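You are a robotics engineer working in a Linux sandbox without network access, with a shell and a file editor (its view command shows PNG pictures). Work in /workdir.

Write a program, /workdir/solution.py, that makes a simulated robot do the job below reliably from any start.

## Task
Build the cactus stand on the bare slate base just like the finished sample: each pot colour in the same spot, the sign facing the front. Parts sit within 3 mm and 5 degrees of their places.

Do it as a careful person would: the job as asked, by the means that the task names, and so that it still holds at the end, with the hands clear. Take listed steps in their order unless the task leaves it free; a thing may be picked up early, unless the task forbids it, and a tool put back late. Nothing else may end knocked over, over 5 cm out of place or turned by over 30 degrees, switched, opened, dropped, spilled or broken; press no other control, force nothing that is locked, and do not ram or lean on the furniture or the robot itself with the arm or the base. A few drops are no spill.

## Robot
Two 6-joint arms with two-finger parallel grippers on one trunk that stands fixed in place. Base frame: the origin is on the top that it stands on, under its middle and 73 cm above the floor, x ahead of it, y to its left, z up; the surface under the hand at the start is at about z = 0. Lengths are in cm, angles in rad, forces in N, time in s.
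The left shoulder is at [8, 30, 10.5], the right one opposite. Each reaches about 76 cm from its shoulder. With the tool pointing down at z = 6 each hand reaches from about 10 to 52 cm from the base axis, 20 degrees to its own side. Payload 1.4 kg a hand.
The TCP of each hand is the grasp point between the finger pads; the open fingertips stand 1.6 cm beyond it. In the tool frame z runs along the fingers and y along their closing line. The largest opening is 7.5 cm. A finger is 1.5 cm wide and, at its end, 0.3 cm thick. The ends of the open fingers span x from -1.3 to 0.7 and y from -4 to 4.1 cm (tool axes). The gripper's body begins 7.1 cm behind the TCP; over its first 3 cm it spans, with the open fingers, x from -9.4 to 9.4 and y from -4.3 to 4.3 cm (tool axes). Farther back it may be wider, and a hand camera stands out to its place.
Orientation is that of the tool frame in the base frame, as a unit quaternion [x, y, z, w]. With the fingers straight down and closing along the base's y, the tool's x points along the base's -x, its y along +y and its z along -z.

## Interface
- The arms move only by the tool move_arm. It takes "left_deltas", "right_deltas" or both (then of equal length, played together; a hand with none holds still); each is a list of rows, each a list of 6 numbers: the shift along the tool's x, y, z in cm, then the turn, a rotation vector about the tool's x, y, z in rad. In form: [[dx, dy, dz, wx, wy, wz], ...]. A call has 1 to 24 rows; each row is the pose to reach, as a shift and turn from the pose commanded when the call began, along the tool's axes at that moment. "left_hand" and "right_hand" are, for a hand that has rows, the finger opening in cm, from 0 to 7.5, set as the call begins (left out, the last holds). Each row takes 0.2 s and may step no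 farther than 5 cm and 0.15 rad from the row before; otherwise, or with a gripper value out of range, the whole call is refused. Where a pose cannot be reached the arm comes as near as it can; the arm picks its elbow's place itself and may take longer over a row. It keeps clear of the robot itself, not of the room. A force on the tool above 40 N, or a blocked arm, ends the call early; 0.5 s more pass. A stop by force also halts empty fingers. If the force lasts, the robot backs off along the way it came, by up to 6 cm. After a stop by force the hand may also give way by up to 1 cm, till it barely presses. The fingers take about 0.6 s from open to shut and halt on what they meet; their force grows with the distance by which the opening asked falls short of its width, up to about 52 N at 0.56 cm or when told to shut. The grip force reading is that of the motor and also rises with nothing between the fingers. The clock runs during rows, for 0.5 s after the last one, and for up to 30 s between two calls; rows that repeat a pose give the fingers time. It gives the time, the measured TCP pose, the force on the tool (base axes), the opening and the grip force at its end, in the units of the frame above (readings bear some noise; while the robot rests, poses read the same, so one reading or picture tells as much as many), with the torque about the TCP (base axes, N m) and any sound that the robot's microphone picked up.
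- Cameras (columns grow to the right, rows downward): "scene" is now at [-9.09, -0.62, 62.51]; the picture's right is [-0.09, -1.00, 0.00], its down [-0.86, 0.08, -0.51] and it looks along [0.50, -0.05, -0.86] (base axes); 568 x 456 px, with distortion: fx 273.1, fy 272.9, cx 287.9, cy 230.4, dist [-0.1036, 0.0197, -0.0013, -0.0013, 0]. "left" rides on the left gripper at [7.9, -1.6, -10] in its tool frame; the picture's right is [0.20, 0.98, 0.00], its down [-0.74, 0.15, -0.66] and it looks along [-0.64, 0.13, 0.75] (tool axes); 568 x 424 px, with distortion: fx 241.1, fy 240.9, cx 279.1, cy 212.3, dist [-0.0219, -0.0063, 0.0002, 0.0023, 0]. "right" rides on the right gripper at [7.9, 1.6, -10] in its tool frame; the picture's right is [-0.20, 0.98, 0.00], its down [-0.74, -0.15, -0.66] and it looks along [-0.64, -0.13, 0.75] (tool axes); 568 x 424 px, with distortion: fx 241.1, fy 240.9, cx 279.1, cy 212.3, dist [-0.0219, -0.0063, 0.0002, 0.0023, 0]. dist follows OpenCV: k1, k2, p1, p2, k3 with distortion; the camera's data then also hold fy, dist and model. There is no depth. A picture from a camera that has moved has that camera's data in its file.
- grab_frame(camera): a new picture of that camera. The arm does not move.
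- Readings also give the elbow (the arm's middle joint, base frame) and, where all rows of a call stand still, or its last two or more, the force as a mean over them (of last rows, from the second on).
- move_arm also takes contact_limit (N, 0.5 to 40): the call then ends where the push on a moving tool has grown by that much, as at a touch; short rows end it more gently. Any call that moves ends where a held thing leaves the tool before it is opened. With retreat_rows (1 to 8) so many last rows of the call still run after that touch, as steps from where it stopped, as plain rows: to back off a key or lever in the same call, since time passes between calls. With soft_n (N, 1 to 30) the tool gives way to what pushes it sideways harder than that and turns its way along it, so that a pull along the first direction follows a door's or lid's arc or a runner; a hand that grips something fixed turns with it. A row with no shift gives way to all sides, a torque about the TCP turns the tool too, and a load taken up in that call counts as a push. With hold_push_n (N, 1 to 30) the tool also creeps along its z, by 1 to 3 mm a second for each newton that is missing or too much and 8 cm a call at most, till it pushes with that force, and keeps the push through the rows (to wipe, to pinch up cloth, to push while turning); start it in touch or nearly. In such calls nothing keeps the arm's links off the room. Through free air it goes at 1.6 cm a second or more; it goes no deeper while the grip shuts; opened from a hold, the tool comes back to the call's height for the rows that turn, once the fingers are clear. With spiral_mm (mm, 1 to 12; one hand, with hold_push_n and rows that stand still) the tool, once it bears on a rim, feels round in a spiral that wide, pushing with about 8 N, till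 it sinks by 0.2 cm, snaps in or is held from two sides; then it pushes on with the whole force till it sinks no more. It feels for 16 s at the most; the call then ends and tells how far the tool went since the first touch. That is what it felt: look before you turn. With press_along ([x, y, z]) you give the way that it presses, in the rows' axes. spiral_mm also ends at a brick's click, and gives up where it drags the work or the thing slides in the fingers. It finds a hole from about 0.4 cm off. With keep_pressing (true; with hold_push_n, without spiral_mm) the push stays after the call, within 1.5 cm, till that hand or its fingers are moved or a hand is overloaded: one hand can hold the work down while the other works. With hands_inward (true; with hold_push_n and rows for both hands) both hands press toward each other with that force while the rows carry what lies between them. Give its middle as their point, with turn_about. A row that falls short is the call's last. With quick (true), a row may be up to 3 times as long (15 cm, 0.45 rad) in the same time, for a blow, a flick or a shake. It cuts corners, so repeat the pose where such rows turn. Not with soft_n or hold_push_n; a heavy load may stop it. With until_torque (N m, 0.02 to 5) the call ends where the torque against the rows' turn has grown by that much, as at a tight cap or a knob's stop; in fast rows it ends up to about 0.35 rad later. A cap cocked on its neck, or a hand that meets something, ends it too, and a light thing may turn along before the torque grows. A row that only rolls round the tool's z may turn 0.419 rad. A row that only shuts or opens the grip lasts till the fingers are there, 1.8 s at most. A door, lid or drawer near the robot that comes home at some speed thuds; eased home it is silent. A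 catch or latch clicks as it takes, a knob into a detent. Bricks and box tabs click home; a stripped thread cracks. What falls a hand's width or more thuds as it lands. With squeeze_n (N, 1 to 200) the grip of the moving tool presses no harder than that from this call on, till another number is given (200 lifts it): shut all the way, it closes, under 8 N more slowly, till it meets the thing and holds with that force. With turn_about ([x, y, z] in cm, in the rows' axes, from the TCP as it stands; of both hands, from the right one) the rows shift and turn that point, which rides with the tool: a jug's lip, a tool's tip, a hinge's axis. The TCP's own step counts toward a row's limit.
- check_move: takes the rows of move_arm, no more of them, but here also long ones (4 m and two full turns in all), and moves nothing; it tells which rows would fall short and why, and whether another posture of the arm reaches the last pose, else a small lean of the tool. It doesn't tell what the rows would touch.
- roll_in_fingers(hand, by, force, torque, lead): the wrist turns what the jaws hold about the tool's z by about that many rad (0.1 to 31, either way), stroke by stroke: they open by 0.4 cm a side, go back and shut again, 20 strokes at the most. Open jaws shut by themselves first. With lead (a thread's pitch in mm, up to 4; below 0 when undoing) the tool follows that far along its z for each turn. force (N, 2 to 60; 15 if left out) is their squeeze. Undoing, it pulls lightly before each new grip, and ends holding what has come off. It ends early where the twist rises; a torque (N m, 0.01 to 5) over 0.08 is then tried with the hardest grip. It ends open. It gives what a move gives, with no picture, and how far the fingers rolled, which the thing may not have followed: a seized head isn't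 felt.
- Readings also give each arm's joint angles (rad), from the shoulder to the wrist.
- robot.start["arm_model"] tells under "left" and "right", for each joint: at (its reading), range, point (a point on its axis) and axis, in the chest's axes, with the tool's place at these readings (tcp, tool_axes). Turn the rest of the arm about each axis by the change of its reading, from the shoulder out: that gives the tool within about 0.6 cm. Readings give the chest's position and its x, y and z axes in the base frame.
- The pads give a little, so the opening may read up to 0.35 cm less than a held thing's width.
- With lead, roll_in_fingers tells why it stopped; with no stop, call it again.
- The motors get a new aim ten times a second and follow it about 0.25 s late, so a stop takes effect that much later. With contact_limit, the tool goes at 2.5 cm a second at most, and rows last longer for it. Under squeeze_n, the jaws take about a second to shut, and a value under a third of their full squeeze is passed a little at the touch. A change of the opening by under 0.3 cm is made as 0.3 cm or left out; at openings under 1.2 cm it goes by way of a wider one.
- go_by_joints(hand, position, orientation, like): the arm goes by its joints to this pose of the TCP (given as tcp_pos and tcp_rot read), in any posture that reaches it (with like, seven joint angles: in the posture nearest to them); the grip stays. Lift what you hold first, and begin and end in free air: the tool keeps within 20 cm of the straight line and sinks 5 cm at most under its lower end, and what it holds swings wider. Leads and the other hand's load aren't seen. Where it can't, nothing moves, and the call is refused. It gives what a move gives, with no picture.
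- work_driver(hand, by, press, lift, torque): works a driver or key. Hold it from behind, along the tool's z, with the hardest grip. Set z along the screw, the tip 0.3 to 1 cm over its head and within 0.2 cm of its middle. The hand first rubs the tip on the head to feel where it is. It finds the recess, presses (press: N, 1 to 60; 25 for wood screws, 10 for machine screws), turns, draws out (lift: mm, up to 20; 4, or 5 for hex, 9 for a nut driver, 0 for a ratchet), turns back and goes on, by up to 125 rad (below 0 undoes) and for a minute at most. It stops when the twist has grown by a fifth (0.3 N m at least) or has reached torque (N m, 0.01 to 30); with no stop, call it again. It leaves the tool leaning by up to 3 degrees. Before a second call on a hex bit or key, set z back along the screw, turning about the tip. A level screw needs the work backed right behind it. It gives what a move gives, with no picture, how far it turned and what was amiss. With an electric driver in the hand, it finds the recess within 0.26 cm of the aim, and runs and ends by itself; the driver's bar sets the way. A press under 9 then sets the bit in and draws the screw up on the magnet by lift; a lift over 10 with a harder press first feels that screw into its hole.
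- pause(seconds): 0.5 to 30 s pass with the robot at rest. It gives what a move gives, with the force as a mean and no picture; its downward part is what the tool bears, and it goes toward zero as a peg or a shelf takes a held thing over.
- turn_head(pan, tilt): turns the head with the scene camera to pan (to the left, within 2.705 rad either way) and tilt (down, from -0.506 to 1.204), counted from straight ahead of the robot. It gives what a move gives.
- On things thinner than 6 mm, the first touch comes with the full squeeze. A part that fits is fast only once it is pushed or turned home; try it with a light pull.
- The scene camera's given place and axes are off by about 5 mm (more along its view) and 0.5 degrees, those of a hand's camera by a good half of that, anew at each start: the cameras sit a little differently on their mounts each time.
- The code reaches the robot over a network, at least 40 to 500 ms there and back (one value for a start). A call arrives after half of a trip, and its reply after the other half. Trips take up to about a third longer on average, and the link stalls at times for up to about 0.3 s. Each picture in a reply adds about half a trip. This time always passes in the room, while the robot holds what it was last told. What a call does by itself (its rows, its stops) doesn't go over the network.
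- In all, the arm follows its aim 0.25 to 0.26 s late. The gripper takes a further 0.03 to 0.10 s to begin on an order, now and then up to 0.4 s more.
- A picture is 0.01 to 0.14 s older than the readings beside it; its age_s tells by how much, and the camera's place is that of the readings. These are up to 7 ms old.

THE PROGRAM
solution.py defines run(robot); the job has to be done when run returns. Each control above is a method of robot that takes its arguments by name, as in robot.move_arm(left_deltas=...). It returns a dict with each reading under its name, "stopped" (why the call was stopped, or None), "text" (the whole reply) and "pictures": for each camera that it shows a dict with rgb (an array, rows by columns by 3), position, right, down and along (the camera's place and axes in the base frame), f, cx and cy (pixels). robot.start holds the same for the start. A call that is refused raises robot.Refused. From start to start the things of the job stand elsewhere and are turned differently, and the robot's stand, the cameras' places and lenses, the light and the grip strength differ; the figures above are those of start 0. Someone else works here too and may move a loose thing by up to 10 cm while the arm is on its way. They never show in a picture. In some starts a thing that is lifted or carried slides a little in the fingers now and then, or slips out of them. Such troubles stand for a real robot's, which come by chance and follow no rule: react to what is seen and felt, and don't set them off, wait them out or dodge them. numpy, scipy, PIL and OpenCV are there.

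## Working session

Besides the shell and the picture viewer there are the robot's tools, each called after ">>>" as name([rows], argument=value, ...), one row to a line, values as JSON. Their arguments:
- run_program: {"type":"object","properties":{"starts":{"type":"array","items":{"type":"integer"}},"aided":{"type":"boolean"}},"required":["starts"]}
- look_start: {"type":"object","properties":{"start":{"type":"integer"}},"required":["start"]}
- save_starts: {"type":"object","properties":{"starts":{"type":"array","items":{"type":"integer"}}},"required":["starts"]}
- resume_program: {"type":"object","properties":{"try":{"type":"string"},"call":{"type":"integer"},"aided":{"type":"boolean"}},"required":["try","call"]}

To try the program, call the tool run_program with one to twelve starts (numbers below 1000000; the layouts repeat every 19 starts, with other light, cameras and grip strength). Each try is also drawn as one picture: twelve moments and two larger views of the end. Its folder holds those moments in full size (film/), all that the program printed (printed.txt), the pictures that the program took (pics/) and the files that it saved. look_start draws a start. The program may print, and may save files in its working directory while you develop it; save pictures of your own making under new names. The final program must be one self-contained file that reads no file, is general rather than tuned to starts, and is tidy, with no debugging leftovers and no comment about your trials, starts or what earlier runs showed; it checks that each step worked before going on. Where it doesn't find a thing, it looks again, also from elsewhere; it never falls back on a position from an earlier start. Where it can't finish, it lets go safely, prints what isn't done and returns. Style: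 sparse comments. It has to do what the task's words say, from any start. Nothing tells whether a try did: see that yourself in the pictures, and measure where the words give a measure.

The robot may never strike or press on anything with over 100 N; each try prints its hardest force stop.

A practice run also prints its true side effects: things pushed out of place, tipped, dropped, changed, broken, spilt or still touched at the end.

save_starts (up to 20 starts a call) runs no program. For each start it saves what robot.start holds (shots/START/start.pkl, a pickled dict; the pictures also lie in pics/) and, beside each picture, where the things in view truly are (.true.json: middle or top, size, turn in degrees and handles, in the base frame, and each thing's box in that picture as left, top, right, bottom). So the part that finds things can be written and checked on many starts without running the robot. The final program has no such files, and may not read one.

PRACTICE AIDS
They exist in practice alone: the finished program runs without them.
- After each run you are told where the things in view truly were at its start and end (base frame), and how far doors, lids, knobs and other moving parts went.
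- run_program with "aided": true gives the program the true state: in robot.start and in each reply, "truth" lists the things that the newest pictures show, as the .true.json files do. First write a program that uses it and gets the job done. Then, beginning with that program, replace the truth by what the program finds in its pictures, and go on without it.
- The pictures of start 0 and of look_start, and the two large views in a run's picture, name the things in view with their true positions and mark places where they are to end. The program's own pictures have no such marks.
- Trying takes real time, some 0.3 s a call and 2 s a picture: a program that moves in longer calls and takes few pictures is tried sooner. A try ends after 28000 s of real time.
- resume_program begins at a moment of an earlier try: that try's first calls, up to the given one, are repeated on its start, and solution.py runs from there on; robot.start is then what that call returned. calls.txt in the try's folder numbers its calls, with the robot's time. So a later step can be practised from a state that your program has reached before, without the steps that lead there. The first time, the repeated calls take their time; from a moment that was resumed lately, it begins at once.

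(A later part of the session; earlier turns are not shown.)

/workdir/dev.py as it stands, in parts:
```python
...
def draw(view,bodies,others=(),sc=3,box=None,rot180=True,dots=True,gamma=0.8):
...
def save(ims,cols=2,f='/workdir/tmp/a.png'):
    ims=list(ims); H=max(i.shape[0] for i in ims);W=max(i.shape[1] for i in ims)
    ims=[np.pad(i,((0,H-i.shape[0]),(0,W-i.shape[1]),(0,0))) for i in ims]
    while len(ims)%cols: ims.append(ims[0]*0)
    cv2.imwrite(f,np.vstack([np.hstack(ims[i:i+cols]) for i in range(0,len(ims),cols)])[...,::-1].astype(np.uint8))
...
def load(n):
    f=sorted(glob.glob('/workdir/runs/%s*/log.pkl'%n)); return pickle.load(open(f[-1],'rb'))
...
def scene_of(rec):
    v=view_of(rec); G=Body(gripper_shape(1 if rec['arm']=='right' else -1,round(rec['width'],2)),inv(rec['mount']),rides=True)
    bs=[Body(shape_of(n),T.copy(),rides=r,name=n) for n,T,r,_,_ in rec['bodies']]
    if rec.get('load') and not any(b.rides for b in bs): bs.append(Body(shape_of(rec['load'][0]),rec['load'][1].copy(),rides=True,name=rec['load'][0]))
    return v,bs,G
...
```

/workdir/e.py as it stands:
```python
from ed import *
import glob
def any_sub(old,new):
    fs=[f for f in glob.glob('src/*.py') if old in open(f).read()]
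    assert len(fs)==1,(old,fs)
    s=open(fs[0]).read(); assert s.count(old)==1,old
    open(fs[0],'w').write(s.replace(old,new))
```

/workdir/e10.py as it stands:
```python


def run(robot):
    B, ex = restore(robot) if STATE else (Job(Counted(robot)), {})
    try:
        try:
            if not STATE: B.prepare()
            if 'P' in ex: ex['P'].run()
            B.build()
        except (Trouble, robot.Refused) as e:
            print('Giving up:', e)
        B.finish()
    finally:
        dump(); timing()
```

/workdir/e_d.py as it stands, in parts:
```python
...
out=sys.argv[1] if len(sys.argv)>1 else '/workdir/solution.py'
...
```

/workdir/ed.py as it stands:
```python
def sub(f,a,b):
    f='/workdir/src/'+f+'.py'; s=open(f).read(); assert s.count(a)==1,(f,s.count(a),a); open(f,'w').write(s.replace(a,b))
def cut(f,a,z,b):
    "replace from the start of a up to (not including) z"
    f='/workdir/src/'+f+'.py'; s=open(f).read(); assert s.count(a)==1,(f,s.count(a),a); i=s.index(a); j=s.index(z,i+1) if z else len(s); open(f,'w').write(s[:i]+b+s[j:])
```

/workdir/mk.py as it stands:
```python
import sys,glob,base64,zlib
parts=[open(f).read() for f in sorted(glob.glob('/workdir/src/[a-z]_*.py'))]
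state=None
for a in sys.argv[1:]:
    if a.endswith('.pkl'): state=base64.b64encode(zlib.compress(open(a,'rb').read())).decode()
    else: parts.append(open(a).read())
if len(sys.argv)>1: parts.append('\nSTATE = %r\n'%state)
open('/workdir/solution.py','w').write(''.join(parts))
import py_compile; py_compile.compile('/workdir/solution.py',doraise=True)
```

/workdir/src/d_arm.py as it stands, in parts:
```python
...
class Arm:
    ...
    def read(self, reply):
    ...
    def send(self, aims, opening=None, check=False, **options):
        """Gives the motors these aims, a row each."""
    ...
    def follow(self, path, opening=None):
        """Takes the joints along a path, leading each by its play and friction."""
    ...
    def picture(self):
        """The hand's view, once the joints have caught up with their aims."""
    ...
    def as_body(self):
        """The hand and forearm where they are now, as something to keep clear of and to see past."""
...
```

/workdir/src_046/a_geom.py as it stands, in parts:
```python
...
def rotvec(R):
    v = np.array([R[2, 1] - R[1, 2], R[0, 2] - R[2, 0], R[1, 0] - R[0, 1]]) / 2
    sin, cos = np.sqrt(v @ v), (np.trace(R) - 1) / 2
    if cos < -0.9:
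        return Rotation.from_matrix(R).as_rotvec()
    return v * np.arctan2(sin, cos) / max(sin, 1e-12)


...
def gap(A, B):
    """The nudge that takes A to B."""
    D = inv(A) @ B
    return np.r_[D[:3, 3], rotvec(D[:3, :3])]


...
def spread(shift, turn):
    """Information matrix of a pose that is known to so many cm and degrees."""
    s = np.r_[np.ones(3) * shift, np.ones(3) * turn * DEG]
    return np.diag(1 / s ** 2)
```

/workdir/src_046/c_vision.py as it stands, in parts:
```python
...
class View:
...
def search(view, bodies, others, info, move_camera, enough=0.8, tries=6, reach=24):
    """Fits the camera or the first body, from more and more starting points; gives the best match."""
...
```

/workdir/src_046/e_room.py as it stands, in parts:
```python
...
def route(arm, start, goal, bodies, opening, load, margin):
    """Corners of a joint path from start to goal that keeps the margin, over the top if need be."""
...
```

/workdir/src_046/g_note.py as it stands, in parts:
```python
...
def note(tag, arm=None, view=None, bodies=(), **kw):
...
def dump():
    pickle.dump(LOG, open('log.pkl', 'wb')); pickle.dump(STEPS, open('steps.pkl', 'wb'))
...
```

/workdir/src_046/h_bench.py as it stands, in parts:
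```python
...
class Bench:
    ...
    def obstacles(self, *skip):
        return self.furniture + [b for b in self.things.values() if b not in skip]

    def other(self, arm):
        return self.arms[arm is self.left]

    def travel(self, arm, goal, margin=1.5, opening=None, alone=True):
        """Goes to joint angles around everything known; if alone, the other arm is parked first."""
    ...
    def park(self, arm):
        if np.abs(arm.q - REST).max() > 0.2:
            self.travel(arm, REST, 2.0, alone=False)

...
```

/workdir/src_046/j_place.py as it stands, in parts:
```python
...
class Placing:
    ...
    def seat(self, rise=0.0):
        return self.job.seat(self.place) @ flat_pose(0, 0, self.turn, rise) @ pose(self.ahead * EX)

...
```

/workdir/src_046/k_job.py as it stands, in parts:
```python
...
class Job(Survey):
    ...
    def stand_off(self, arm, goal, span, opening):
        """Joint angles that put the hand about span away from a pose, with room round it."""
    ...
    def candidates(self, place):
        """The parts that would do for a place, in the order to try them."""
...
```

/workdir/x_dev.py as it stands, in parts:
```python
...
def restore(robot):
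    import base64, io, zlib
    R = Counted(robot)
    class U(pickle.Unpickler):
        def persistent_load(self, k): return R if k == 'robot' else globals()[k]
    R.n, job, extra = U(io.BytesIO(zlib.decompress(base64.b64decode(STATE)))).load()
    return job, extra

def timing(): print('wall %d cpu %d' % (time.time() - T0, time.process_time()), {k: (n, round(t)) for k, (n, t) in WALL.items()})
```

View /workdir/tmp/a.png

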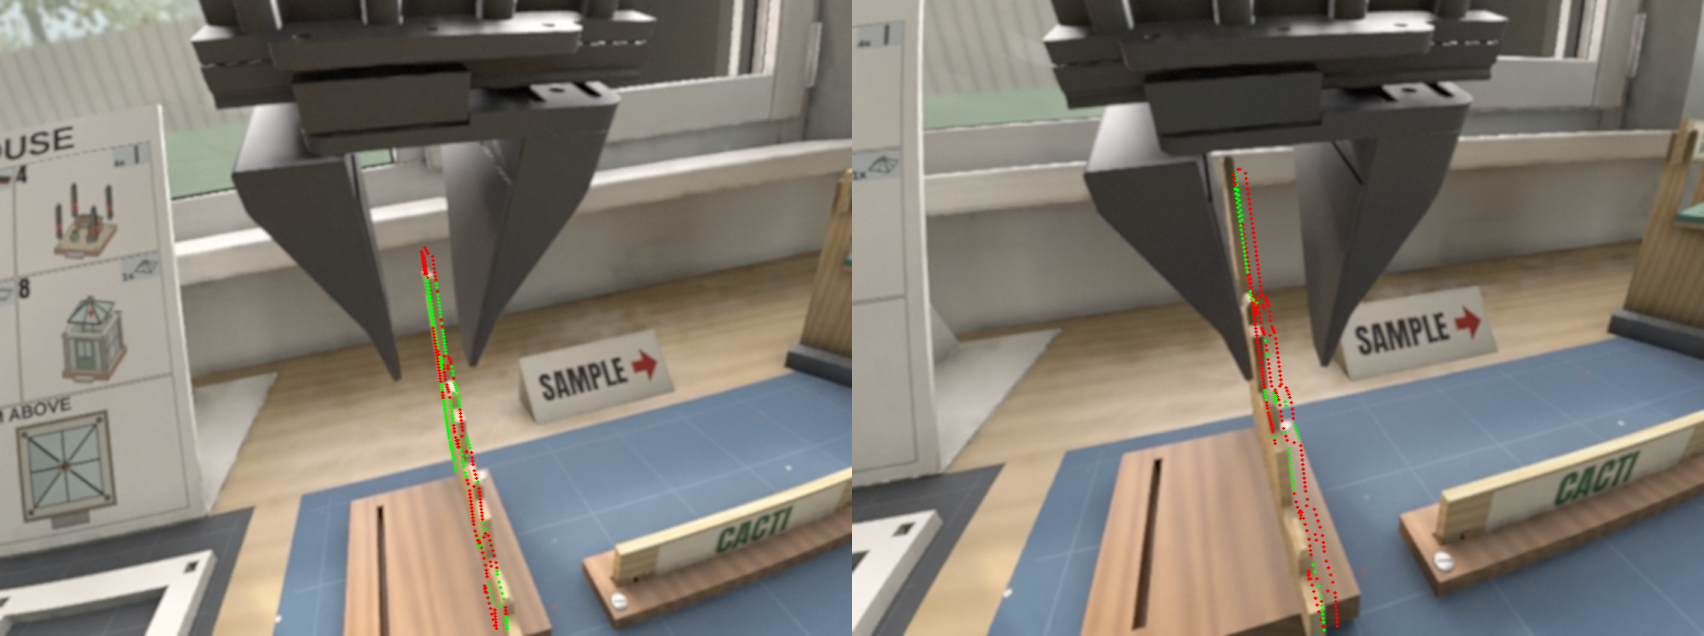

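```bash
cd /workdir && cat > t88.py <<'E'
from dev import *
from multiprocessing import Pool
def one(d):
    L=[r for r in pickle.load(open(d+'/log.pkl','rb')) if r['tag']!='pause']; out=[]
    for i,r in enumerate(L[:-2]):
        if r['tag'].startswith('plan') and L[i+1]['tag'].startswith('part panel') and L[i+2]['tag'].startswith('part'):
            a,b=L[i+1],L[i+2]
            out.append((a['q'][2],'%s %s q %s d1 %s %.2f d2 %s %.2f tcp %s'%(d[5:8]+d[14:],a['arm'][0],a['q'].round(2),a['kw']['d'][:3].round(1),a['kw']['score'],b['kw']['d'][:3].round(1),b['kw']['score'],a['tool'][:3,3].round(0))))
    return out
if __name__=='__main__':
    with Pool(2) as p: A=sum(p.map(one,sorted(glob.glob('runs/04[567]_start*'))),[])
    for q,l in sorted(A)[:40]: print(l)
E
python t88.py; grep -n "^REST\|^BENT" src/*.py
```

```text
045216 r q [0.77 0.97 0.38 1.49 1.87 0.73] d1 [ 0.1 -0.2 -0. ] 0.70 d2 [-0.1  0.1 -0. ] 0.62 tcp [43.  4. 14.]
046235 r q [0.77 0.95 0.41 1.47 1.88 0.72] d1 [ 0.4 -0.3  0.1] 0.74 d2 [-0.1  0.1  0. ] 0.86 tcp [43.  5. 14.]
047242 r q [0.81 0.88 0.49 1.41 1.9  0.7 ] d1 [ 0.2 -0.2 -0. ] 0.75 d2 [0.2 0.3 0.1] 0.70 tcp [43.  5. 14.]
046230 r q [0.79 0.89 0.53 1.35 1.85 0.69] d1 [0.5 0.1 0.2] 0.79 d2 [-0.2 -0.1 -0. ] 0.87 tcp [44.  5. 13.]
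045223 r q [0.81 0.89 0.54 1.39 1.9  0.7 ] d1 [ 0.4 -0.2  0.1] 0.69 d2 [-0.   0.2 -0. ] 0.77 tcp [43.  4. 12.]
045220 r q [0.79 0.88 0.54 1.39 1.87 0.69] d1 [ 0.1 -0.2 -0. ] 0.70 d2 [ 0.2 -0.1  0.2] 0.72 tcp [44.  4. 13.]
046231 r q [0.79 0.88 0.55 1.39 1.87 0.71] d1 [ 0.4 -0.5  0.1] 0.81 d2 [-0.1  0.2  0. ] 0.83 tcp [43.  5. 13.]
047241 r q [0.67 0.85 0.56 1.48 1.76 0.65] d1 [ 0.4 -0.7  0.1] 0.85 d2 [-0.3  0.1 -0. ] 0.84 tcp [43. -1. 13.]
046238 r q [0.81 0.89 0.57 1.37 1.91 0.75] d1 [ 0.2 -0.3  0. ] 0.77 d2 [0.  0.1 0.1] 0.81 tcp [43.  5. 12.]
045219 r q [0.81 0.88 0.59 1.36 1.91 0.75] d1 [ 0.3 -0.2  0.1] 0.82 d2 [-0.   0.   0.1] 0.83 tcp [42.  4. 12.]
045222 r q [0.67 0.84 0.6  1.45 1.75 0.64] d1 [-0.  -0.2 -0. ] 0.58 d2 [ 0.2 -0.3  0.1] 0.78 tcp [43. -0. 13.]
047245 r q [0.69 0.83 0.6  1.44 1.8  0.65] d1 [ 0.1 -0.  -0.1] 0.80 d2 [-0.1 -0.1 -0. ] 0.87 tcp [43. -1. 13.]
046239 r q [0.79 0.86 0.6  1.36 1.86 0.7 ] d1 [ 0.6 -0.6  0.1] 0.78 d2 [-0.2  0.2 -0. ] 0.79 tcp [44.  4. 13.]
046234 r q [0.8  0.83 0.66 1.32 1.89 0.83] d1 [ 0.1 -0.6 -0.1] 0.78 d2 [0.1 0.5 0.1] 0.79 tcp [43.  4. 12.]
046240 r q [0.81 0.83 0.66 1.31 1.9  0.75] d1 [-0.2 -0.5 -0.1] 0.79 d2 [ 0.   0.3 -0.1] 0.79 tcp [42.  4. 12.]
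045226 r q [0.69 0.79 0.66 1.41 1.79 0.66] d1 [ 0.2 -0.1 -0.1] 0.74 d2 [-0.3 -0.2 -0.1] 0.83 tcp [44. -0. 13.]
046229 r q [0.79 0.84 0.66 1.33 1.84 0.73] d1 [ 0.5 -0.2  0.2] 0.79 d2 [-0.2  0.2 -0. ] 0.82 tcp [42.  4. 12.]
045221 r q [0.82 0.83 0.67 1.31 1.9  0.74] d1 [ 0.4 -0.3  0. ] 0.69 d2 [0.  0.4 0.2] 0.65 tcp [42.  5. 12.]
045227 r q [0.82 0.82 0.67 1.3  1.93 0.8 ] d1 [-0.2 -1.2  0. ] 0.53 d2 [0.1 1.  0. ] 0.84 tcp [44.  4. 12.]
047247 r q [0.81 0.81 0.69 1.27 1.89 0.78] d1 [ 0.6 -0.3  0. ] 0.83 d2 [-0.2  0.2 -0. ] 0.75 tcp [44.  5. 12.]
046233 r q [0.83 0.78 0.7  1.27 1.88 0.72] d1 [-0.6 -0.8 -0. ] 0.70 d2 [0.2 0.7 0. ] 0.62 tcp [42.  6. 13.]
045228 r q [0.81 0.79 0.7  1.28 1.89 0.76] d1 [ 0.1 -0.4 -0.1] 0.67 d2 [0.2 0.3 0. ] 0.79 tcp [43.  5. 12.]
045224 r q [0.82 0.8  0.7  1.29 1.9  0.79] d1 [-0.2 -0.5 -0.2] 0.80 d2 [0.3 0.3 0.1] 0.72 tcp [44.  4. 12.]
047243 r q [0.82 0.78 0.72 1.25 1.88 0.77] d1 [ 0.1 -0.2  0. ] 0.67 d2 [0.2 0.  0.1] 0.76 tcp [43.  5. 13.]
047246 r q [0.83 0.78 0.73 1.23 1.93 0.81] d1 [ 0.5 -0.2  0.1] 0.77 d2 [-0.1  0.2 -0. ] 0.81 tcp [43.  4. 12.]
045218 r q [0.82 0.77 0.76 1.24 1.87 0.8 ] d1 [-0.2 -1.4  0. ] 0.57 d2 [-0.1  0.8 -0. ] 0.66 tcp [42.  5. 12.]
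045225 r q [0.69 0.75 0.76 1.35 1.75 0.64] d1 [ 0.4 -0.5  0.2] 0.82 d2 [0.  0.3 0. ] 0.78 tcp [44. -0. 13.]
046237 r q [0.82 0.76 0.77 1.25 1.87 0.81] d1 [-0.1 -1.2 -0. ] 0.47 d2 [-0.   0.1  0. ] 0.12 tcp [42.  6. 12.]
047256 r q [0.81 0.76 0.77 1.2  1.85 0.8 ] d1 [ 0.4 -1.1  0.1] 0.58 d2 [0.  0.3 0. ] 0.37 tcp [43.  6. 13.]
047244 r q [0.69 0.76 0.78 1.32 1.74 0.63] d1 [ 0.1 -0.7 -0. ] 0.81 d2 [0.  0.4 0. ] 0.79 tcp [44. -0. 12.]
047245 r q [0.6  0.62 0.97 1.27 1.78 0.57] d1 [ 0.1 -0.2 -0. ] 0.80 d2 [-0.1  0.1 -0. ] 0.84 tcp [43. -6. 13.]
047244 l q [0.63 0.62 0.98 1.22 1.78 0.5 ] d1 [0.  0.1 0. ] 0.82 d2 [-0.1 -0.1 -0. ] 0.78 tcp [44.  4. 12.]
045222 l q [0.64 0.61 0.99 1.24 1.79 0.55] d1 [-0.3  0.6 -0.1] 0.80 d2 [ 0.1 -0.4  0. ] 0.86 tcp [43.  5. 12.]
047241 l q [0.63 0.62 1.01 1.23 1.79 0.55] d1 [-0.  -0.1 -0. ] 0.78 d2 [ 0.1 -0.2  0.1] 0.85 tcp [43.  4. 12.]
045226 r q [0.6  0.6  1.01 1.26 1.77 0.58] d1 [-0.1 -0.5 -0.1] 0.73 d2 [0.1 0.2 0.1] 0.69 tcp [44. -6. 13.]
045225 l q [0.63 0.58 1.03 1.2  1.76 0.49] d1 [ 0.2 -0.3  0.1] 0.82 d2 [ 0.   0.1 -0. ] 0.79 tcp [44.  5. 13.]
045223 l q [0.5  0.55 1.09 1.26 1.73 0.53] d1 [ 0.1  0.2 -0. ] 0.81 d2 [-0.2 -0.1 -0. ] 0.81 tcp [44.  9. 13.]
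047242 l q [0.5  0.55 1.09 1.25 1.73 0.53] d1 [ 0.1  0.3 -0. ] 0.84 d2 [-0.1 -0.1 -0. ] 0.79 tcp [44. 10. 13.]
046229 l q [0.49 0.54 1.11 1.24 1.71 0.5 ] d1 [ 0.1  0.1 -0. ] 0.83 d2 [-0.1 -0.1  0. ] 0.77 tcp [43.  9. 13.]
046240 l q [0.51 0.54 1.11 1.23 1.74 0.44] d1 [ 0.  -0.1 -0. ] 0.84 d2 [0.  0.2 0. ] 0.84 tcp [43.  9. 13.]
src/e_room.py:6:BENT = np.array([0.035, 0.035, 0.3, 0.07, 0.035, 0.035])
src/h_bench.py:5:REST = np.array([-0.8, 0.05, 1.35, 1.45, 1.57, 0.0])
```

```bash
cd /workdir && cat e11.py; cat > e12.py <<'E'


def run(robot):
    B, ex = restore(robot)
    try:
        place = ("panel", -1)
        part = B.candidates(place)[0]
        plan = B.plan(part, part.T, B.seat(place))
        arm = plan.arm
        goal = B.stand_off(arm, part.T @ plan.grasp, 7.0, plan.opening)
        B.park(B.other(arm))
        print(np.array(route(arm, arm.q, goal, B.obstacles() + [B.other(arm).as_body()], 7.5, None, 1.85)))
        B.travel(arm, goal, 1.85, plan.opening)
        def shot(tag):
            note(tag, arm, arm.picture(), [part, B.things["sign"]])
        shot("first")
        note("scene", None, View(B.robot.grab_frame(camera="scene")["pictures"]["scene"]), [])
        arm.read(B.robot.pause(seconds=3))
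        shot("later")
        for j in (3, 4, 5, 2, 1, 0):
            for s in (1, -1):
                d = np.eye(6)[j] * (0.05 if j > 2 else 0.025) * s
                arm.follow(np.linspace(arm.q, goal + d, 4)[1:].tolist() and list(np.linspace(arm.q, goal + d, 4)[1:]) + list(np.linspace(goal + d, goal, 4)[1:]))
                shot("joint %d %d" % (j, s))
        B.travel(arm, B.stand_off(arm, part.T @ plan.grasp, 2.5, plan.opening), 0.5, plan.opening)
        shot("near")
        B.travel(arm, goal, 0.5, plan.opening)
        shot("back")
    finally:
        dump(); timing()
E
python mk.py runs/047_start256/snap_166_panel_-1.pkl x_dev.py e12.py
```

```text
def run(robot):
    B, ex = restore(robot)
    try:
        try:
            for place in PLACES[2:4]:
                B.fill(place)
        except (Trouble, robot.Refused) as e:
            print('Giving up:', e)
        B.finish()
    finally:
        dump(); timing()
```

>>> resume_program(try="047_start256", call=166)

```text
start 256: the program ran to its end; ended at 260 s after 51 calls; force stops 0; side effects: none; picture: runs/048_start256/film.png
truly, at the start (base frame, cm): bare slate base middle [29.5, -7.9, 0.8], turned -81.0 degrees; stepped side panel middle [44.8, 9.5, 7.2], turned -90.0 degrees; stepped side panel middle [44.8, 4.5, 7.2], turned -90.0 degrees; plant shelf board middle [13.4, 10.2, 0.4], turned -111.0 degrees; plant shelf board middle [24.0, 11.1, 0.4], turned -63.0 degrees; plant shelf board middle [13.9, -14.9, 0.4], turned 146.0 degrees; red-potted cactus middle [20.0, -23.1, 1.5], turned 122.0 degrees; pink-potted cactus middle [19.5, -31.6, 2.3], turned -64.0 degrees; yellow-potted cactus middle [27.0, -19.3, 1.7], turned -56.0 degrees; blue-potted cactus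 middle [36.9, -27.8, 1.5], turned -81.0 degrees; black-potted cactus middle [35.9, -23.6, 2.3], turned -62.0 degrees; white-potted cactus middle [27.5, -34.5, 2.0], turned -29.0 degrees; little shop sign middle [41.5, -7.5, 1.7], turned -90.0 degrees; white eaves frame middle [42.3, 25.5, 0.4], turned -90.0 degrees; gold finial middle [41.6, 35.5, 1.3], turned 90.0 degrees; finished sample stand middle [49.2, -32.7, 7.5], turned -71.0 degrees
truly, at the end (base frame, cm): bare slate base middle [29.5, -7.9, 0.8], turned -81.0 degrees; stepped side panel middle [29.2, -2.1, 7.5], turned -81.0 degrees; stepped side panel middle [44.8, 4.5, 7.2], turned -90.0 degrees; plant shelf board middle [13.4, 10.2, 0.4], turned -111.0 degrees; plant shelf board middle [24.0, 11.1, 0.4], turned -63.0 degrees; plant shelf board middle [13.9, -14.9, 0.4], turned 146.0 degrees; red-potted cactus middle [20.0, -23.1, 1.5], turned 122.0 degrees; yellow-potted cactus middle [27.0, -19.3, 1.7], turned -56.0 degrees; black-potted cactus middle [35.9, -23.6, 2.3], turned -62.0 degrees; white-potted cactus middle [27.5, -34.5, 2.0], turned -29.0 degrees; little shop sign middle [41.5, -7.5, 1.7], turned -90.0 degrees; sample card middle [55.0, -8.0, 2.1], turned -90.0 degrees; brick plinth middle [29.5, 42.0, 1.0], turned -90.0 degrees; white eaves frame middle [42.3, 25.5, 0.4], turned -90.0 degrees; teal-tubbed agave middle [41.3, 50.5, 2.3], turned -90.0 degrees; seedling trough middle [41.3, 42.3, 1.1], turned -90.0 degrees
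truly, parts that move: brown mailer left lid wing turns from 90 (shut) to 0 (open) degrees: 0 at the start, 0 to 0 on the way, 0 at the end; brown mailer left back ear turns from 90 (shut) to 0 (open) degrees: 0 at the start, 0 to 0 on the way, 0 at the end
[[-0.79  0.06  1.35  1.44  1.57 -0.  ]
 [ 0.8   0.79  0.33  1.47  1.87  0.81]
 [ 0.8   0.85  0.33  1.47  1.86  0.79]
 [ 0.8   0.87  0.43  1.43  1.86  0.81]
 [ 0.8   0.75  0.77  1.2   1.86  0.81]]
wall 356 cpu 3 {'check_move': (16, 6), 'move_arm': (16, 36), 'pause': (2, 4), 'grab_frame': (17, 23)}
```

```bash
cd /workdir && cat > t89.py <<'E'
from dev import *
L=pickle.load(open('runs/048_start256/log.pkl','rb')); ims=[]
for i,r in enumerate(L):
    if 'cam' not in r: print(i,r['tag'],r['kw']); continue
    if not r['arm']: cv2.imwrite('tmp/b.png',cv2.resize(r['rgb'][...,::-1],None,fx=2,fy=2)); continue
    v,bs,G=scene_of(r); T0=v.T.copy()
    if r['tag'] in ('first','later','joint 3 1','joint 0 -1','near','back'): ims.append(draw(v,bs,[G],sc=1))
    s=search(v,bs,[G],spread(.7,3),True,.8,10,40)
    print(i,r['tag'],'%.2f'%s,'world',(v.T[:3,3]-T0[:3,3]).round(2),(rotvec(v.T[:3,:3]@T0[:3,:3].T)*57).round(1),r['q'].round(2),r['force'])
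save(ims,3)
E
python t89.py
```

```text
0 pause {'before': array([-0.218, -3.724,  3.272, -5.145,  0.618,  0.458]), 'after': array([-0.237, -3.009,  1.906, -1.308,  0.55 ,  0.478])}
1 first 0.70 world [0.88 0.02 1.67] [2.3 3.8 0.7] [0.81 0.76 0.77 1.2  1.85 0.81] [6.6 8.2 3.2]
3 later 0.74 world [ 0.55 -0.11  1.23] [0.8 5.2 0.8] [0.8  0.76 0.78 1.2  1.85 0.81] [6.1 6.9 4.2]
4 joint 3 1 0.75 world [ 0.67 -0.23  1.2 ] [0.9 4.8 0.5] [0.8  0.76 0.77 1.21 1.86 0.81] [ 1.   0.4 -0.1]
5 joint 3 -1 0.74 world [ 0.58 -0.25  0.93] [0.7 4.7 0.5] [0.8  0.76 0.78 1.19 1.86 0.81] [4.1 6.3 2.7]
6 joint 4 1 0.74 world [ 0.67 -0.21  1.2 ] [0.8 5.  0.5] [0.8  0.76 0.78 1.2  1.86 0.81] [-0.1 -0.1  0. ]
7 joint 4 -1 0.75 world [ 0.71 -0.22  1.2 ] [0.6 5.  0.5] [0.8  0.75 0.78 1.2  1.85 0.81] [3.6 3.6 1.4]
8 joint 5 1 0.75 world [ 0.7  -0.15  1.2 ] [0.8 5.1 0.4] [0.8  0.75 0.79 1.2  1.86 0.81] [-3.2 -3.5 -3. ]
9 joint 5 -1 0.77 world [ 0.65 -0.25  0.95] [0.8 4.6 0.3] [0.8  0.75 0.76 1.2  1.86 0.8 ] [3.6 3.5 3.7]
10 joint 2 1 0.77 world [ 0.71 -0.25  1.17] [1.  4.8 0.5] [0.8  0.75 0.77 1.2  1.86 0.81] [-0.3 -0.9 -1.6]
11 joint 2 -1 0.74 world [ 0.68 -0.18  1.24] [0.8 5.  0.5] [0.8  0.75 0.79 1.2  1.86 0.81] [ 0.  -2.2 -1.3]
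12 joint 1 1 0.75 world [ 0.71 -0.18  1.08] [0.8 5.1 0.5] [0.8  0.76 0.77 1.2  1.86 0.81] [ 1.5  2.1 -1.9]
13 joint 1 -1 0.75 world [ 0.74 -0.29  1.29] [1.  4.9 0.5] [0.8  0.75 0.77 1.2  1.86 0.81] [0.8 1.7 2.9]
14 joint 0 1 0.77 world [ 0.77 -0.23  1.23] [0.8 4.8 0.2] [0.8  0.75 0.78 1.2  1.86 0.81] [-2.2 -2.3 -2. ]
15 joint 0 -1 0.74 world [ 0.73 -0.3   1.16] [0.8 4.9 0.3] [0.8  0.75 0.78 1.2  1.86 0.81] [3.6 3.1 1.6]
16 near 0.72 world [ 0.63 -0.04  0.98] [0.6 6.  0.2] [0.79 0.76 0.96 1.02 1.85 0.79] [6.7 7.7 2.8]
17 back 0.76 world [ 0.66 -0.35  1.31] [0.7 4.6 0.2] [0.8  0.74 0.76 1.2  1.86 0.81] [-3.6 -4.6 -4.2]
```

View /workdir/tmp/a.png

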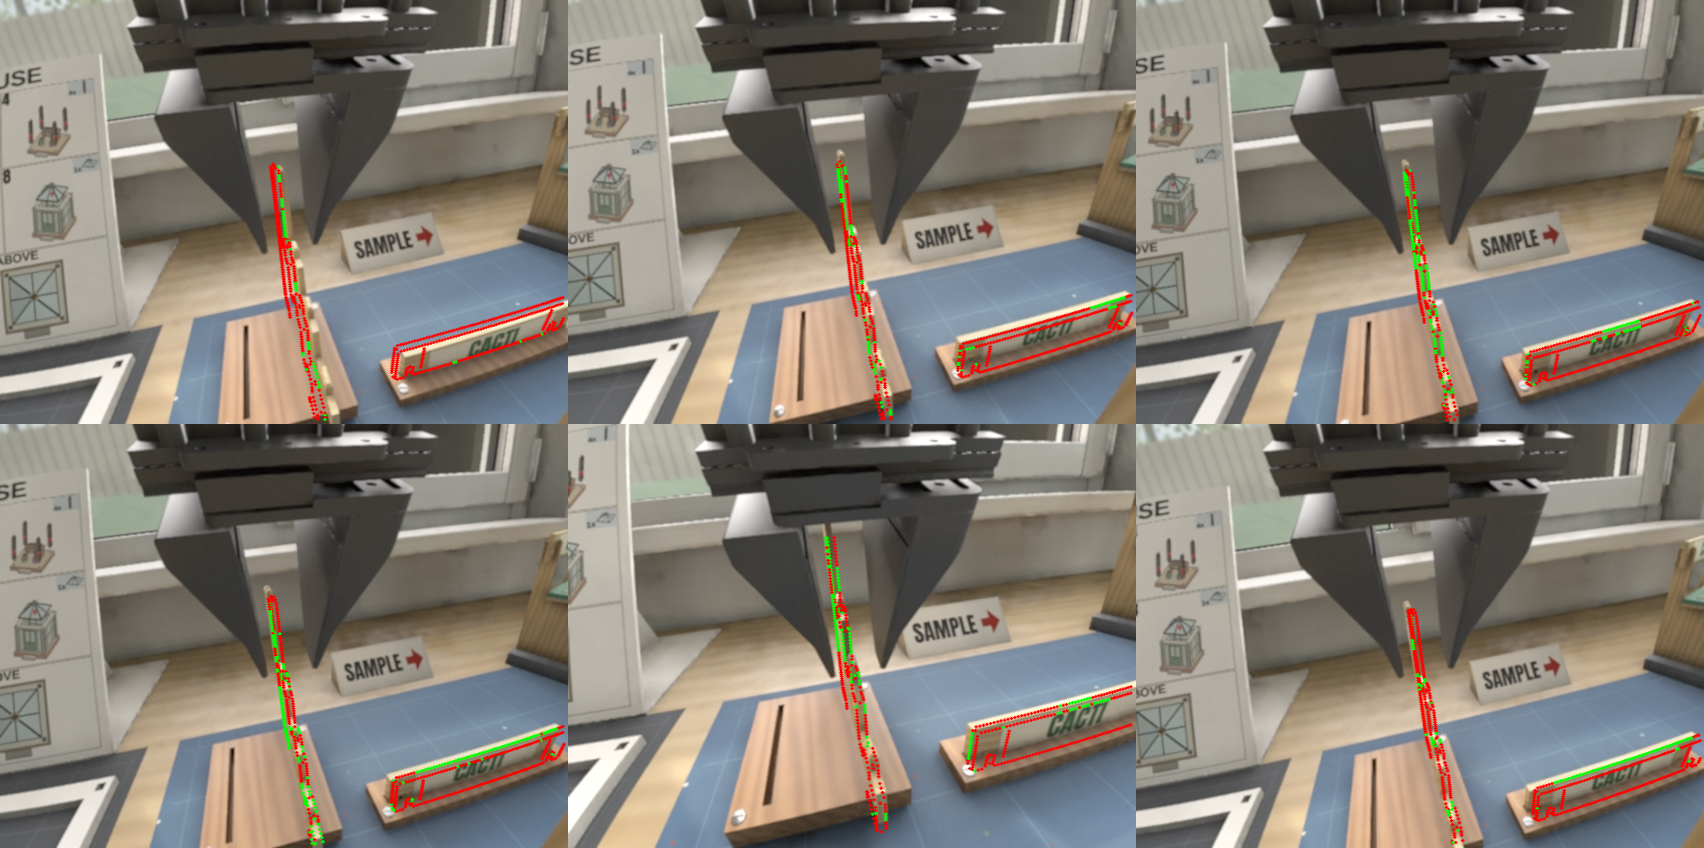

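View /workdir/tmp/b.png

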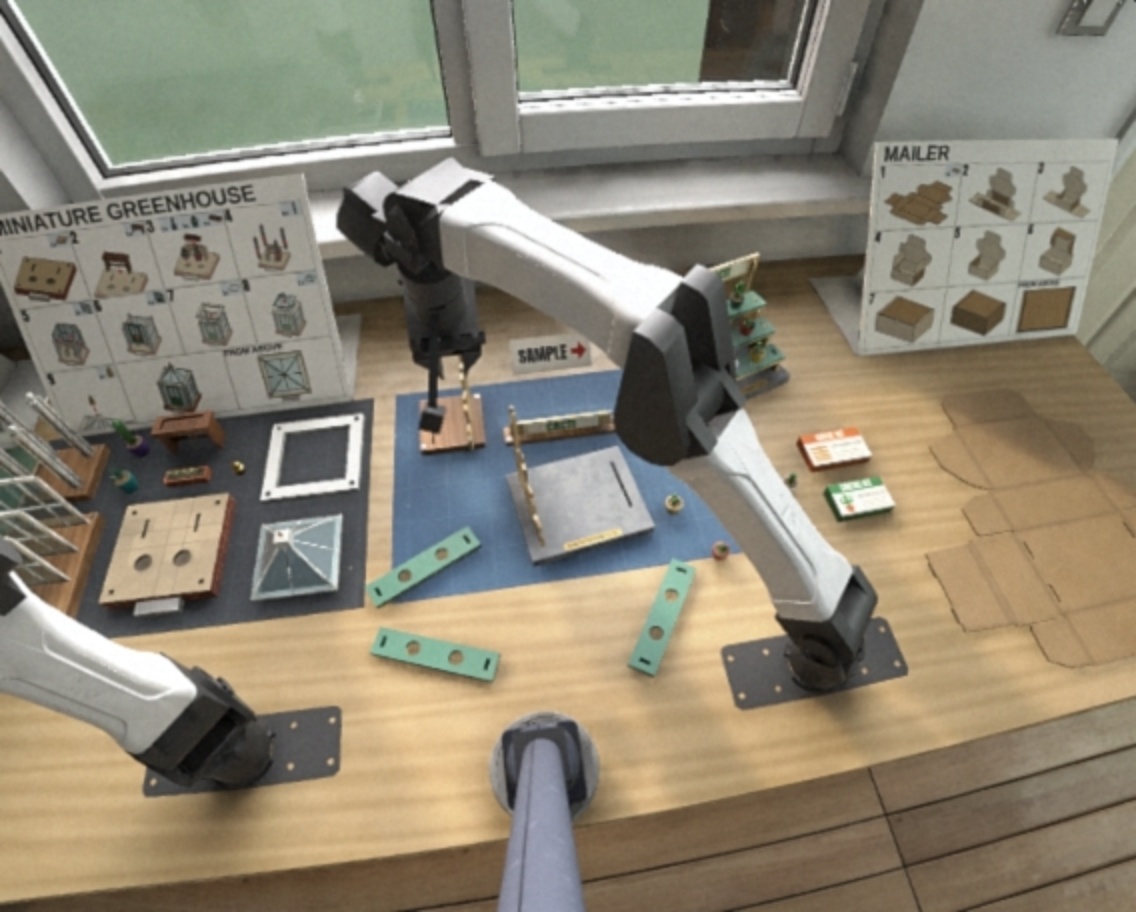

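```bash
cd /workdir && cat > e12.py <<'E'


def run(robot):
    B, ex = restore(robot)
    try:
        place = ("panel", -1)
        part = B.candidates(place)[0]
        plan = B.plan(part, part.T, B.seat(place))
        arm = plan.arm
        goal = B.stand_off(arm, part.T @ plan.grasp, 7.0, plan.opening)
        B.travel(arm, goal, 1.85, plan.opening)
        t0 = B.robot.last["t"]
        for k in range(9):
            reply = B.robot.grab_frame(camera="right")
            view = View(reply["pictures"]["right"]); view.T = arm.tool @ arm.mount
            note("shot", arm, view, [part, B.things["sign"]], t=reply.get("t", -1) - t0, age=reply["pictures"]["right"].get("age_s", -1), keys=str(list(reply)[:30]))
            arm.read(B.robot.pause(seconds=0.5))
    finally:
        dump(); timing()
E
python mk.py runs/047_start256/snap_166_panel_-1.pkl x_dev.py e12.py
```

```text
(no output)
```

>>> resume_program(try="047_start256", call=166)

```text
start 256: the program ran to its end; ended at 238 s after 22 calls; force stops 0; side effects: none; picture: runs/049_start256/film.png
truly, at the start (base frame, cm): bare slate base middle [29.5, -7.9, 0.8], turned -81.0 degrees; stepped side panel middle [44.8, 9.5, 7.2], turned -90.0 degrees; stepped side panel middle [44.8, 4.5, 7.2], turned -90.0 degrees; plant shelf board middle [13.4, 10.2, 0.4], turned -111.0 degrees; plant shelf board middle [24.0, 11.1, 0.4], turned -63.0 degrees; plant shelf board middle [13.9, -14.9, 0.4], turned 146.0 degrees; red-potted cactus middle [20.0, -23.1, 1.5], turned 122.0 degrees; pink-potted cactus middle [19.5, -31.6, 2.3], turned -64.0 degrees; yellow-potted cactus middle [27.0, -19.3, 1.7], turned -56.0 degrees; blue-potted cactus middle [36.9, -27.8, 1.5], turned -81.0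 degrees; black-potted cactus middle [35.9, -23.6, 2.3], turned -62.0 degrees; white-potted cactus middle [27.5, -34.5, 2.0], turned -29.0 degrees; little shop sign middle [41.5, -7.5, 1.7], turned -90.0 degrees; white eaves frame middle [42.3, 25.5, 0.4], turned -90.0 degrees; gold finial middle [41.6, 35.5, 1.3], turned 90.0 degrees; finished sample stand middle [49.2, -32.7, 7.5], turned -71.0 degrees
truly, at the end (base frame, cm): bare slate base middle [29.5, -7.9, 0.8], turned -81.0 degrees; stepped side panel middle [29.2, -2.1, 7.5], turned -81.0 degrees; stepped side panel middle [44.8, 4.5, 7.2], turned -90.0 degrees; plant shelf board middle [13.4, 10.2, 0.4], turned -111.0 degrees; plant shelf board middle [24.0, 11.1, 0.4], turned -63.0 degrees; plant shelf board middle [13.9, -14.9, 0.4], turned 146.0 degrees; red-potted cactus middle [20.0, -23.1, 1.5], turned 122.0 degrees; yellow-potted cactus middle [27.0, -19.3, 1.7], turned -56.0 degrees; black-potted cactus middle [35.9, -23.6, 2.3], turned -62.0 degrees; white-potted cactus middle [27.5, -34.5, 2.0], turned -29.0 degrees; little shop sign middle [41.5, -7.5, 1.7], turned -90.0 degrees; sample card middle [55.0, -8.0, 2.1], turned -90.0 degrees; white eaves frame middle [42.3, 25.5, 0.4], turned -90.0 degrees; brick plinth middle [29.5, 42.0, 1.0], turned -90.0 degrees; teal-tubbed agave middle [41.3, 50.5, 2.3], turned -90.0 degrees; glazed roof middle [27.3, 26.0, 3.2], turned -90.0 degrees
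truly, parts that move: brown mailer left lid wing turns from 90 (shut) to 0 (open) degrees: 0 at the start, 0 to 0 on the way, 0 at the end
wall 37 cpu 1 {'check_move': (2, 2), 'move_arm': (2, 11), 'grab_frame': (9, 13), 'pause': (9, 9)}
```

```bash
cd /workdir && cat > t90.py <<'E'
from dev import *
L=pickle.load(open('runs/049_start256/log.pkl','rb'))
ref=L[-1]['rgb'].mean(2).astype(np.float32)
box=(slice(60,230),slice(20,200))
for r in L:
    g=r['rgb'].mean(2).astype(np.float32)
    (dx,dy),c=cv2.phaseCorrelate(ref[box].copy(),g[box].copy())
    print(round(r['kw']['t'],2),r['kw']['age'],'shift %.1f %.1f'%(dx,dy),(100*(r['aim']-r['motor'])).round(1),gap(L[-1]['tool'],r['tool'])*[1,1,1,57,57,57])
print(L[0]['kw']['keys'])
E
python t90.py
```

```text
-227.8 0.032 shift -11.1 -17.4 [-0.2 -3.9  2.9 -5.1  0.7  0.6] [ 0.512 -0.376  0.016  1.101  1.247 -0.539]
-227.8 0.035 shift -3.6 -1.7 [-0.2 -3.2  2.9 -2.   0.6  0.7] [-0.129  0.144 -0.148 -0.276 -0.236  0.061]
-227.8 0.027 shift -0.7 0.5 [-0.2 -3.2  2.  -1.9  0.6  0.7] [ 0.043  0.032  0.006  0.021  0.038 -0.045]
-227.8 0.029 shift -0.6 0.5 [-0.2 -3.2  2.  -1.9  0.6  0.7] [ 0.041  0.026  0.006  0.028  0.042 -0.044]
-227.8 0.041 shift -0.5 0.4 [-0.2 -3.1  2.  -1.9  0.6  0.7] [ 0.031  0.017  0.002  0.028  0.035 -0.038]
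-227.8 0.02 shift -0.4 0.3 [-0.1 -3.1  2.  -1.9  0.6  0.7] [ 0.03   0.011  0.001  0.034  0.039 -0.037]
-227.8 0.042 shift -0.2 0.2 [-0.1 -3.1  1.9 -1.9  0.6  0.7] [ 0.029  0.001 -0.005  0.037  0.037 -0.034]
-227.8 0.044 shift -0.1 0.1 [-0.1 -3.1  1.9 -1.9  0.6  0.7] [ 0.02  -0.014 -0.002  0.037  0.052 -0.021]
-227.8 0.019 shift 0.0 0.0 [-0.1 -3.   1.9 -1.8  0.6  0.7] [0. 0. 0. 0. 0. 0.]
['stopped', 'text', 'taken', 'pictures']
```

```bash
cd /workdir && python - <<'E'
from e import *
any_sub('''    length = np.maximum(np.linalg.norm(gaps[:, :3], axis=1) / step, np.linalg.norm(gaps[:, 3:], axis=1) / turn)
''','''    turns = np.maximum(np.linalg.norm(gaps[:, 3:], axis=1), np.abs(np.diff(path, axis=0)).max(1))
    length = np.maximum(np.linalg.norm(gaps[:, :3], axis=1) / step, turns / turn)
''')
any_sub('''pause(seconds=0.5))
            note("pause"''','''pause(seconds=1.5))
            note("pause"''')
any_sub('''"""The hand's view, once the joints have caught up with their aims."""''','''"""The hand's view, once the arm has stopped swinging."""''')
E
python mk.py runs/047_start256/snap_166_panel_-1.pkl x_dev.py e12.py; sed -i 's/049_start/050_start/' t90.py
```

```text
(no output)
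```

>>> resume_program(try="047_start256", call=166)

```text
start 256: the program ran to its end; ended at 240 s after 26 calls; force stops 0; side effects: none; picture: runs/050_start256/film.png
truly, at the start (base frame, cm): bare slate base middle [29.5, -7.9, 0.8], turned -81.0 degrees; stepped side panel middle [44.8, 9.5, 7.2], turned -90.0 degrees; stepped side panel middle [44.8, 4.5, 7.2], turned -90.0 degrees; plant shelf board middle [13.4, 10.2, 0.4], turned -111.0 degrees; plant shelf board middle [24.0, 11.1, 0.4], turned -63.0 degrees; plant shelf board middle [13.9, -14.9, 0.4], turned 146.0 degrees; red-potted cactus middle [20.0, -23.1, 1.5], turned 122.0 degrees; pink-potted cactus middle [19.5, -31.6, 2.3], turned -64.0 degrees; yellow-potted cactus middle [27.0, -19.3, 1.7], turned -56.0 degrees; blue-potted cactus middle [36.9, -27.8, 1.5], turned -81.0 degrees; black-potted cactus middle [35.9, -23.6, 2.3], turned -62.0 degrees; white-potted cactus middle [27.5, -34.5, 2.0], turned -29.0 degrees; little shop sign middle [41.5, -7.5, 1.7], turned -90.0 degrees; white eaves frame middle [42.3, 25.5, 0.4], turned -90.0 degrees; gold finial middle [41.6, 35.5, 1.3], turned 90.0 degrees; finished sample stand middle [49.2, -32.7, 7.5], turned -71.0 degrees
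truly, at the end (base frame, cm): bare slate base middle [29.5, -7.9, 0.8], turned -81.0 degrees; stepped side panel middle [29.2, -2.1, 7.5], turned -81.0 degrees; stepped side panel middle [44.8, 4.5, 7.2], turned -90.0 degrees; plant shelf board middle [13.4, 10.2, 0.4], turned -111.0 degrees; plant shelf board middle [24.0, 11.1, 0.4], turned -63.0 degrees; plant shelf board middle [13.9, -14.9, 0.4], turned 146.0 degrees; red-potted cactus middle [20.0, -23.1, 1.5], turned 122.0 degrees; yellow-potted cactus middle [27.0, -19.3, 1.7], turned -56.0 degrees; black-potted cactus middle [35.9, -23.6, 2.3], turned -62.0 degrees; white-potted cactus middle [27.5, -34.5, 2.0], turned -29.0 degrees; little shop sign middle [41.5, -7.5, 1.7], turned -90.0 degrees; sample card middle [55.0, -8.0, 2.1], turned -90.0 degrees; white eaves frame middle [42.3, 25.5, 0.4], turned -90.0 degrees; brick plinth middle [29.5, 42.0, 1.0], turned -90.0 degrees; teal-tubbed agave middle [41.3, 50.5, 2.3], turned -90.0 degrees; seedling trough middle [41.3, 42.3, 1.1], turned -90.0 degrees
truly, parts that move: brown mailer left lid wing turns from 90 (shut) to 0 (open) degrees: 0 at the start, 0 to 0 on the way, 0 at the end
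wall 36 cpu 2 {'check_move': (4, 3), 'move_arm': (4, 12), 'grab_frame': (9, 11), 'pause': (9, 9)}
```

```bash
cd /workdir && python t90.py; tail -22 runs/050_start256/calls.txt | head -6; sed -n 167,170p runs/049_start256/calls.txt
```

```text
-229.8 0.033 shift -4.3 -3.8 [-0.3 -2.5  0.3 -0.4  0.1  0.7] [-0.068  0.087 -0.154 -0.12  -0.11  -0.061]
-229.8 0.018 shift -0.8 0.7 [-0.2 -2.5 -0.6  0.1  0.1  0.6] [ 0.02   0.047  0.042 -0.003  0.017 -0.02 ]
-229.8 0.03 shift -0.7 0.6 [-0.2 -2.5 -0.6  0.1  0.1  0.6] [ 0.015  0.04   0.035 -0.002  0.015 -0.017]
-229.8 0.042 shift -0.6 0.5 [-0.2 -2.5 -0.6  0.1  0.1  0.6] [ 0.005  0.032  0.031 -0.001  0.009 -0.011]
-229.8 0.031 shift -0.4 0.4 [-0.2 -2.5 -0.6  0.1  0.1  0.6] [ 0.004  0.025  0.031  0.005  0.012 -0.01 ]
-229.8 0.02 shift -0.3 0.3 [-0.2 -2.3 -0.8  0.1  0.1  0.6] [ 0.008  0.007  0.014  0.003  0.007 -0.004]
-229.8 0.032 shift -0.2 0.2 [-0.2 -2.3 -0.8  0.1  0.1  0.6] [ 0.    -0.001  0.017  0.008  0.006  0.001]
-229.8 0.021 shift -0.1 0.1 [-0.2 -2.3 -0.8  0.1  0.1  0.6] [-0.003 -0.001  0.01   0.004  0.001  0.003]
-229.8 0.036 shift 0.0 -0.0 [-0.2 -2.3 -0.8  0.1  0.1  0.6] [0. 0. 0. 0. 0. 0.]
['stopped', 'text', 'taken', 'pictures']
171 222.3 s check_move
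172 227.7 s move_arm
173 227.8 s check_move
174 228.8 s move_arm
175 228.8 s grab_frame
176 230.0 s pause
167 215.3 s check_move
168 220.7 s move_arm
169 221.4 s check_move
170 226.8 s move_arm
```

```bash
cd /workdir && grep -n "\.follow(" src/*.py && python - <<'E'
from e import *
any_sub('''    def follow(self, path, opening=None):
        """Takes the joints along a path, leading each by its play and friction."""''','''    def follow(self, path, opening=None, rest=0):
        """Takes the joints along a path, leading each by its play and friction, then rests for some rows."""''')
any_sub('''        self.send(aims, opening, check=True)''','''        self.send(aims + aims[-1:] * rest, opening, check=True)''')
any_sub('''else (3.5, 0.11))), opening)''','''else (3.5, 0.11))), opening, rest=3)''')
E
rm -rf src_047; cp -r src src_047; python mk.py x_dev.py e10.py
```

```text
src/d_arm.py:176:        self.follow(path, opening)
src/h_bench.py:38:        arm.follow(resample(arm, corners, *((2.5, 0.09) if load else (3.5, 0.11))), opening)
src/h_bench.py:92:            arm.follow(resample(arm, [arm.q, back, REST], 3.5, 0.11))
```

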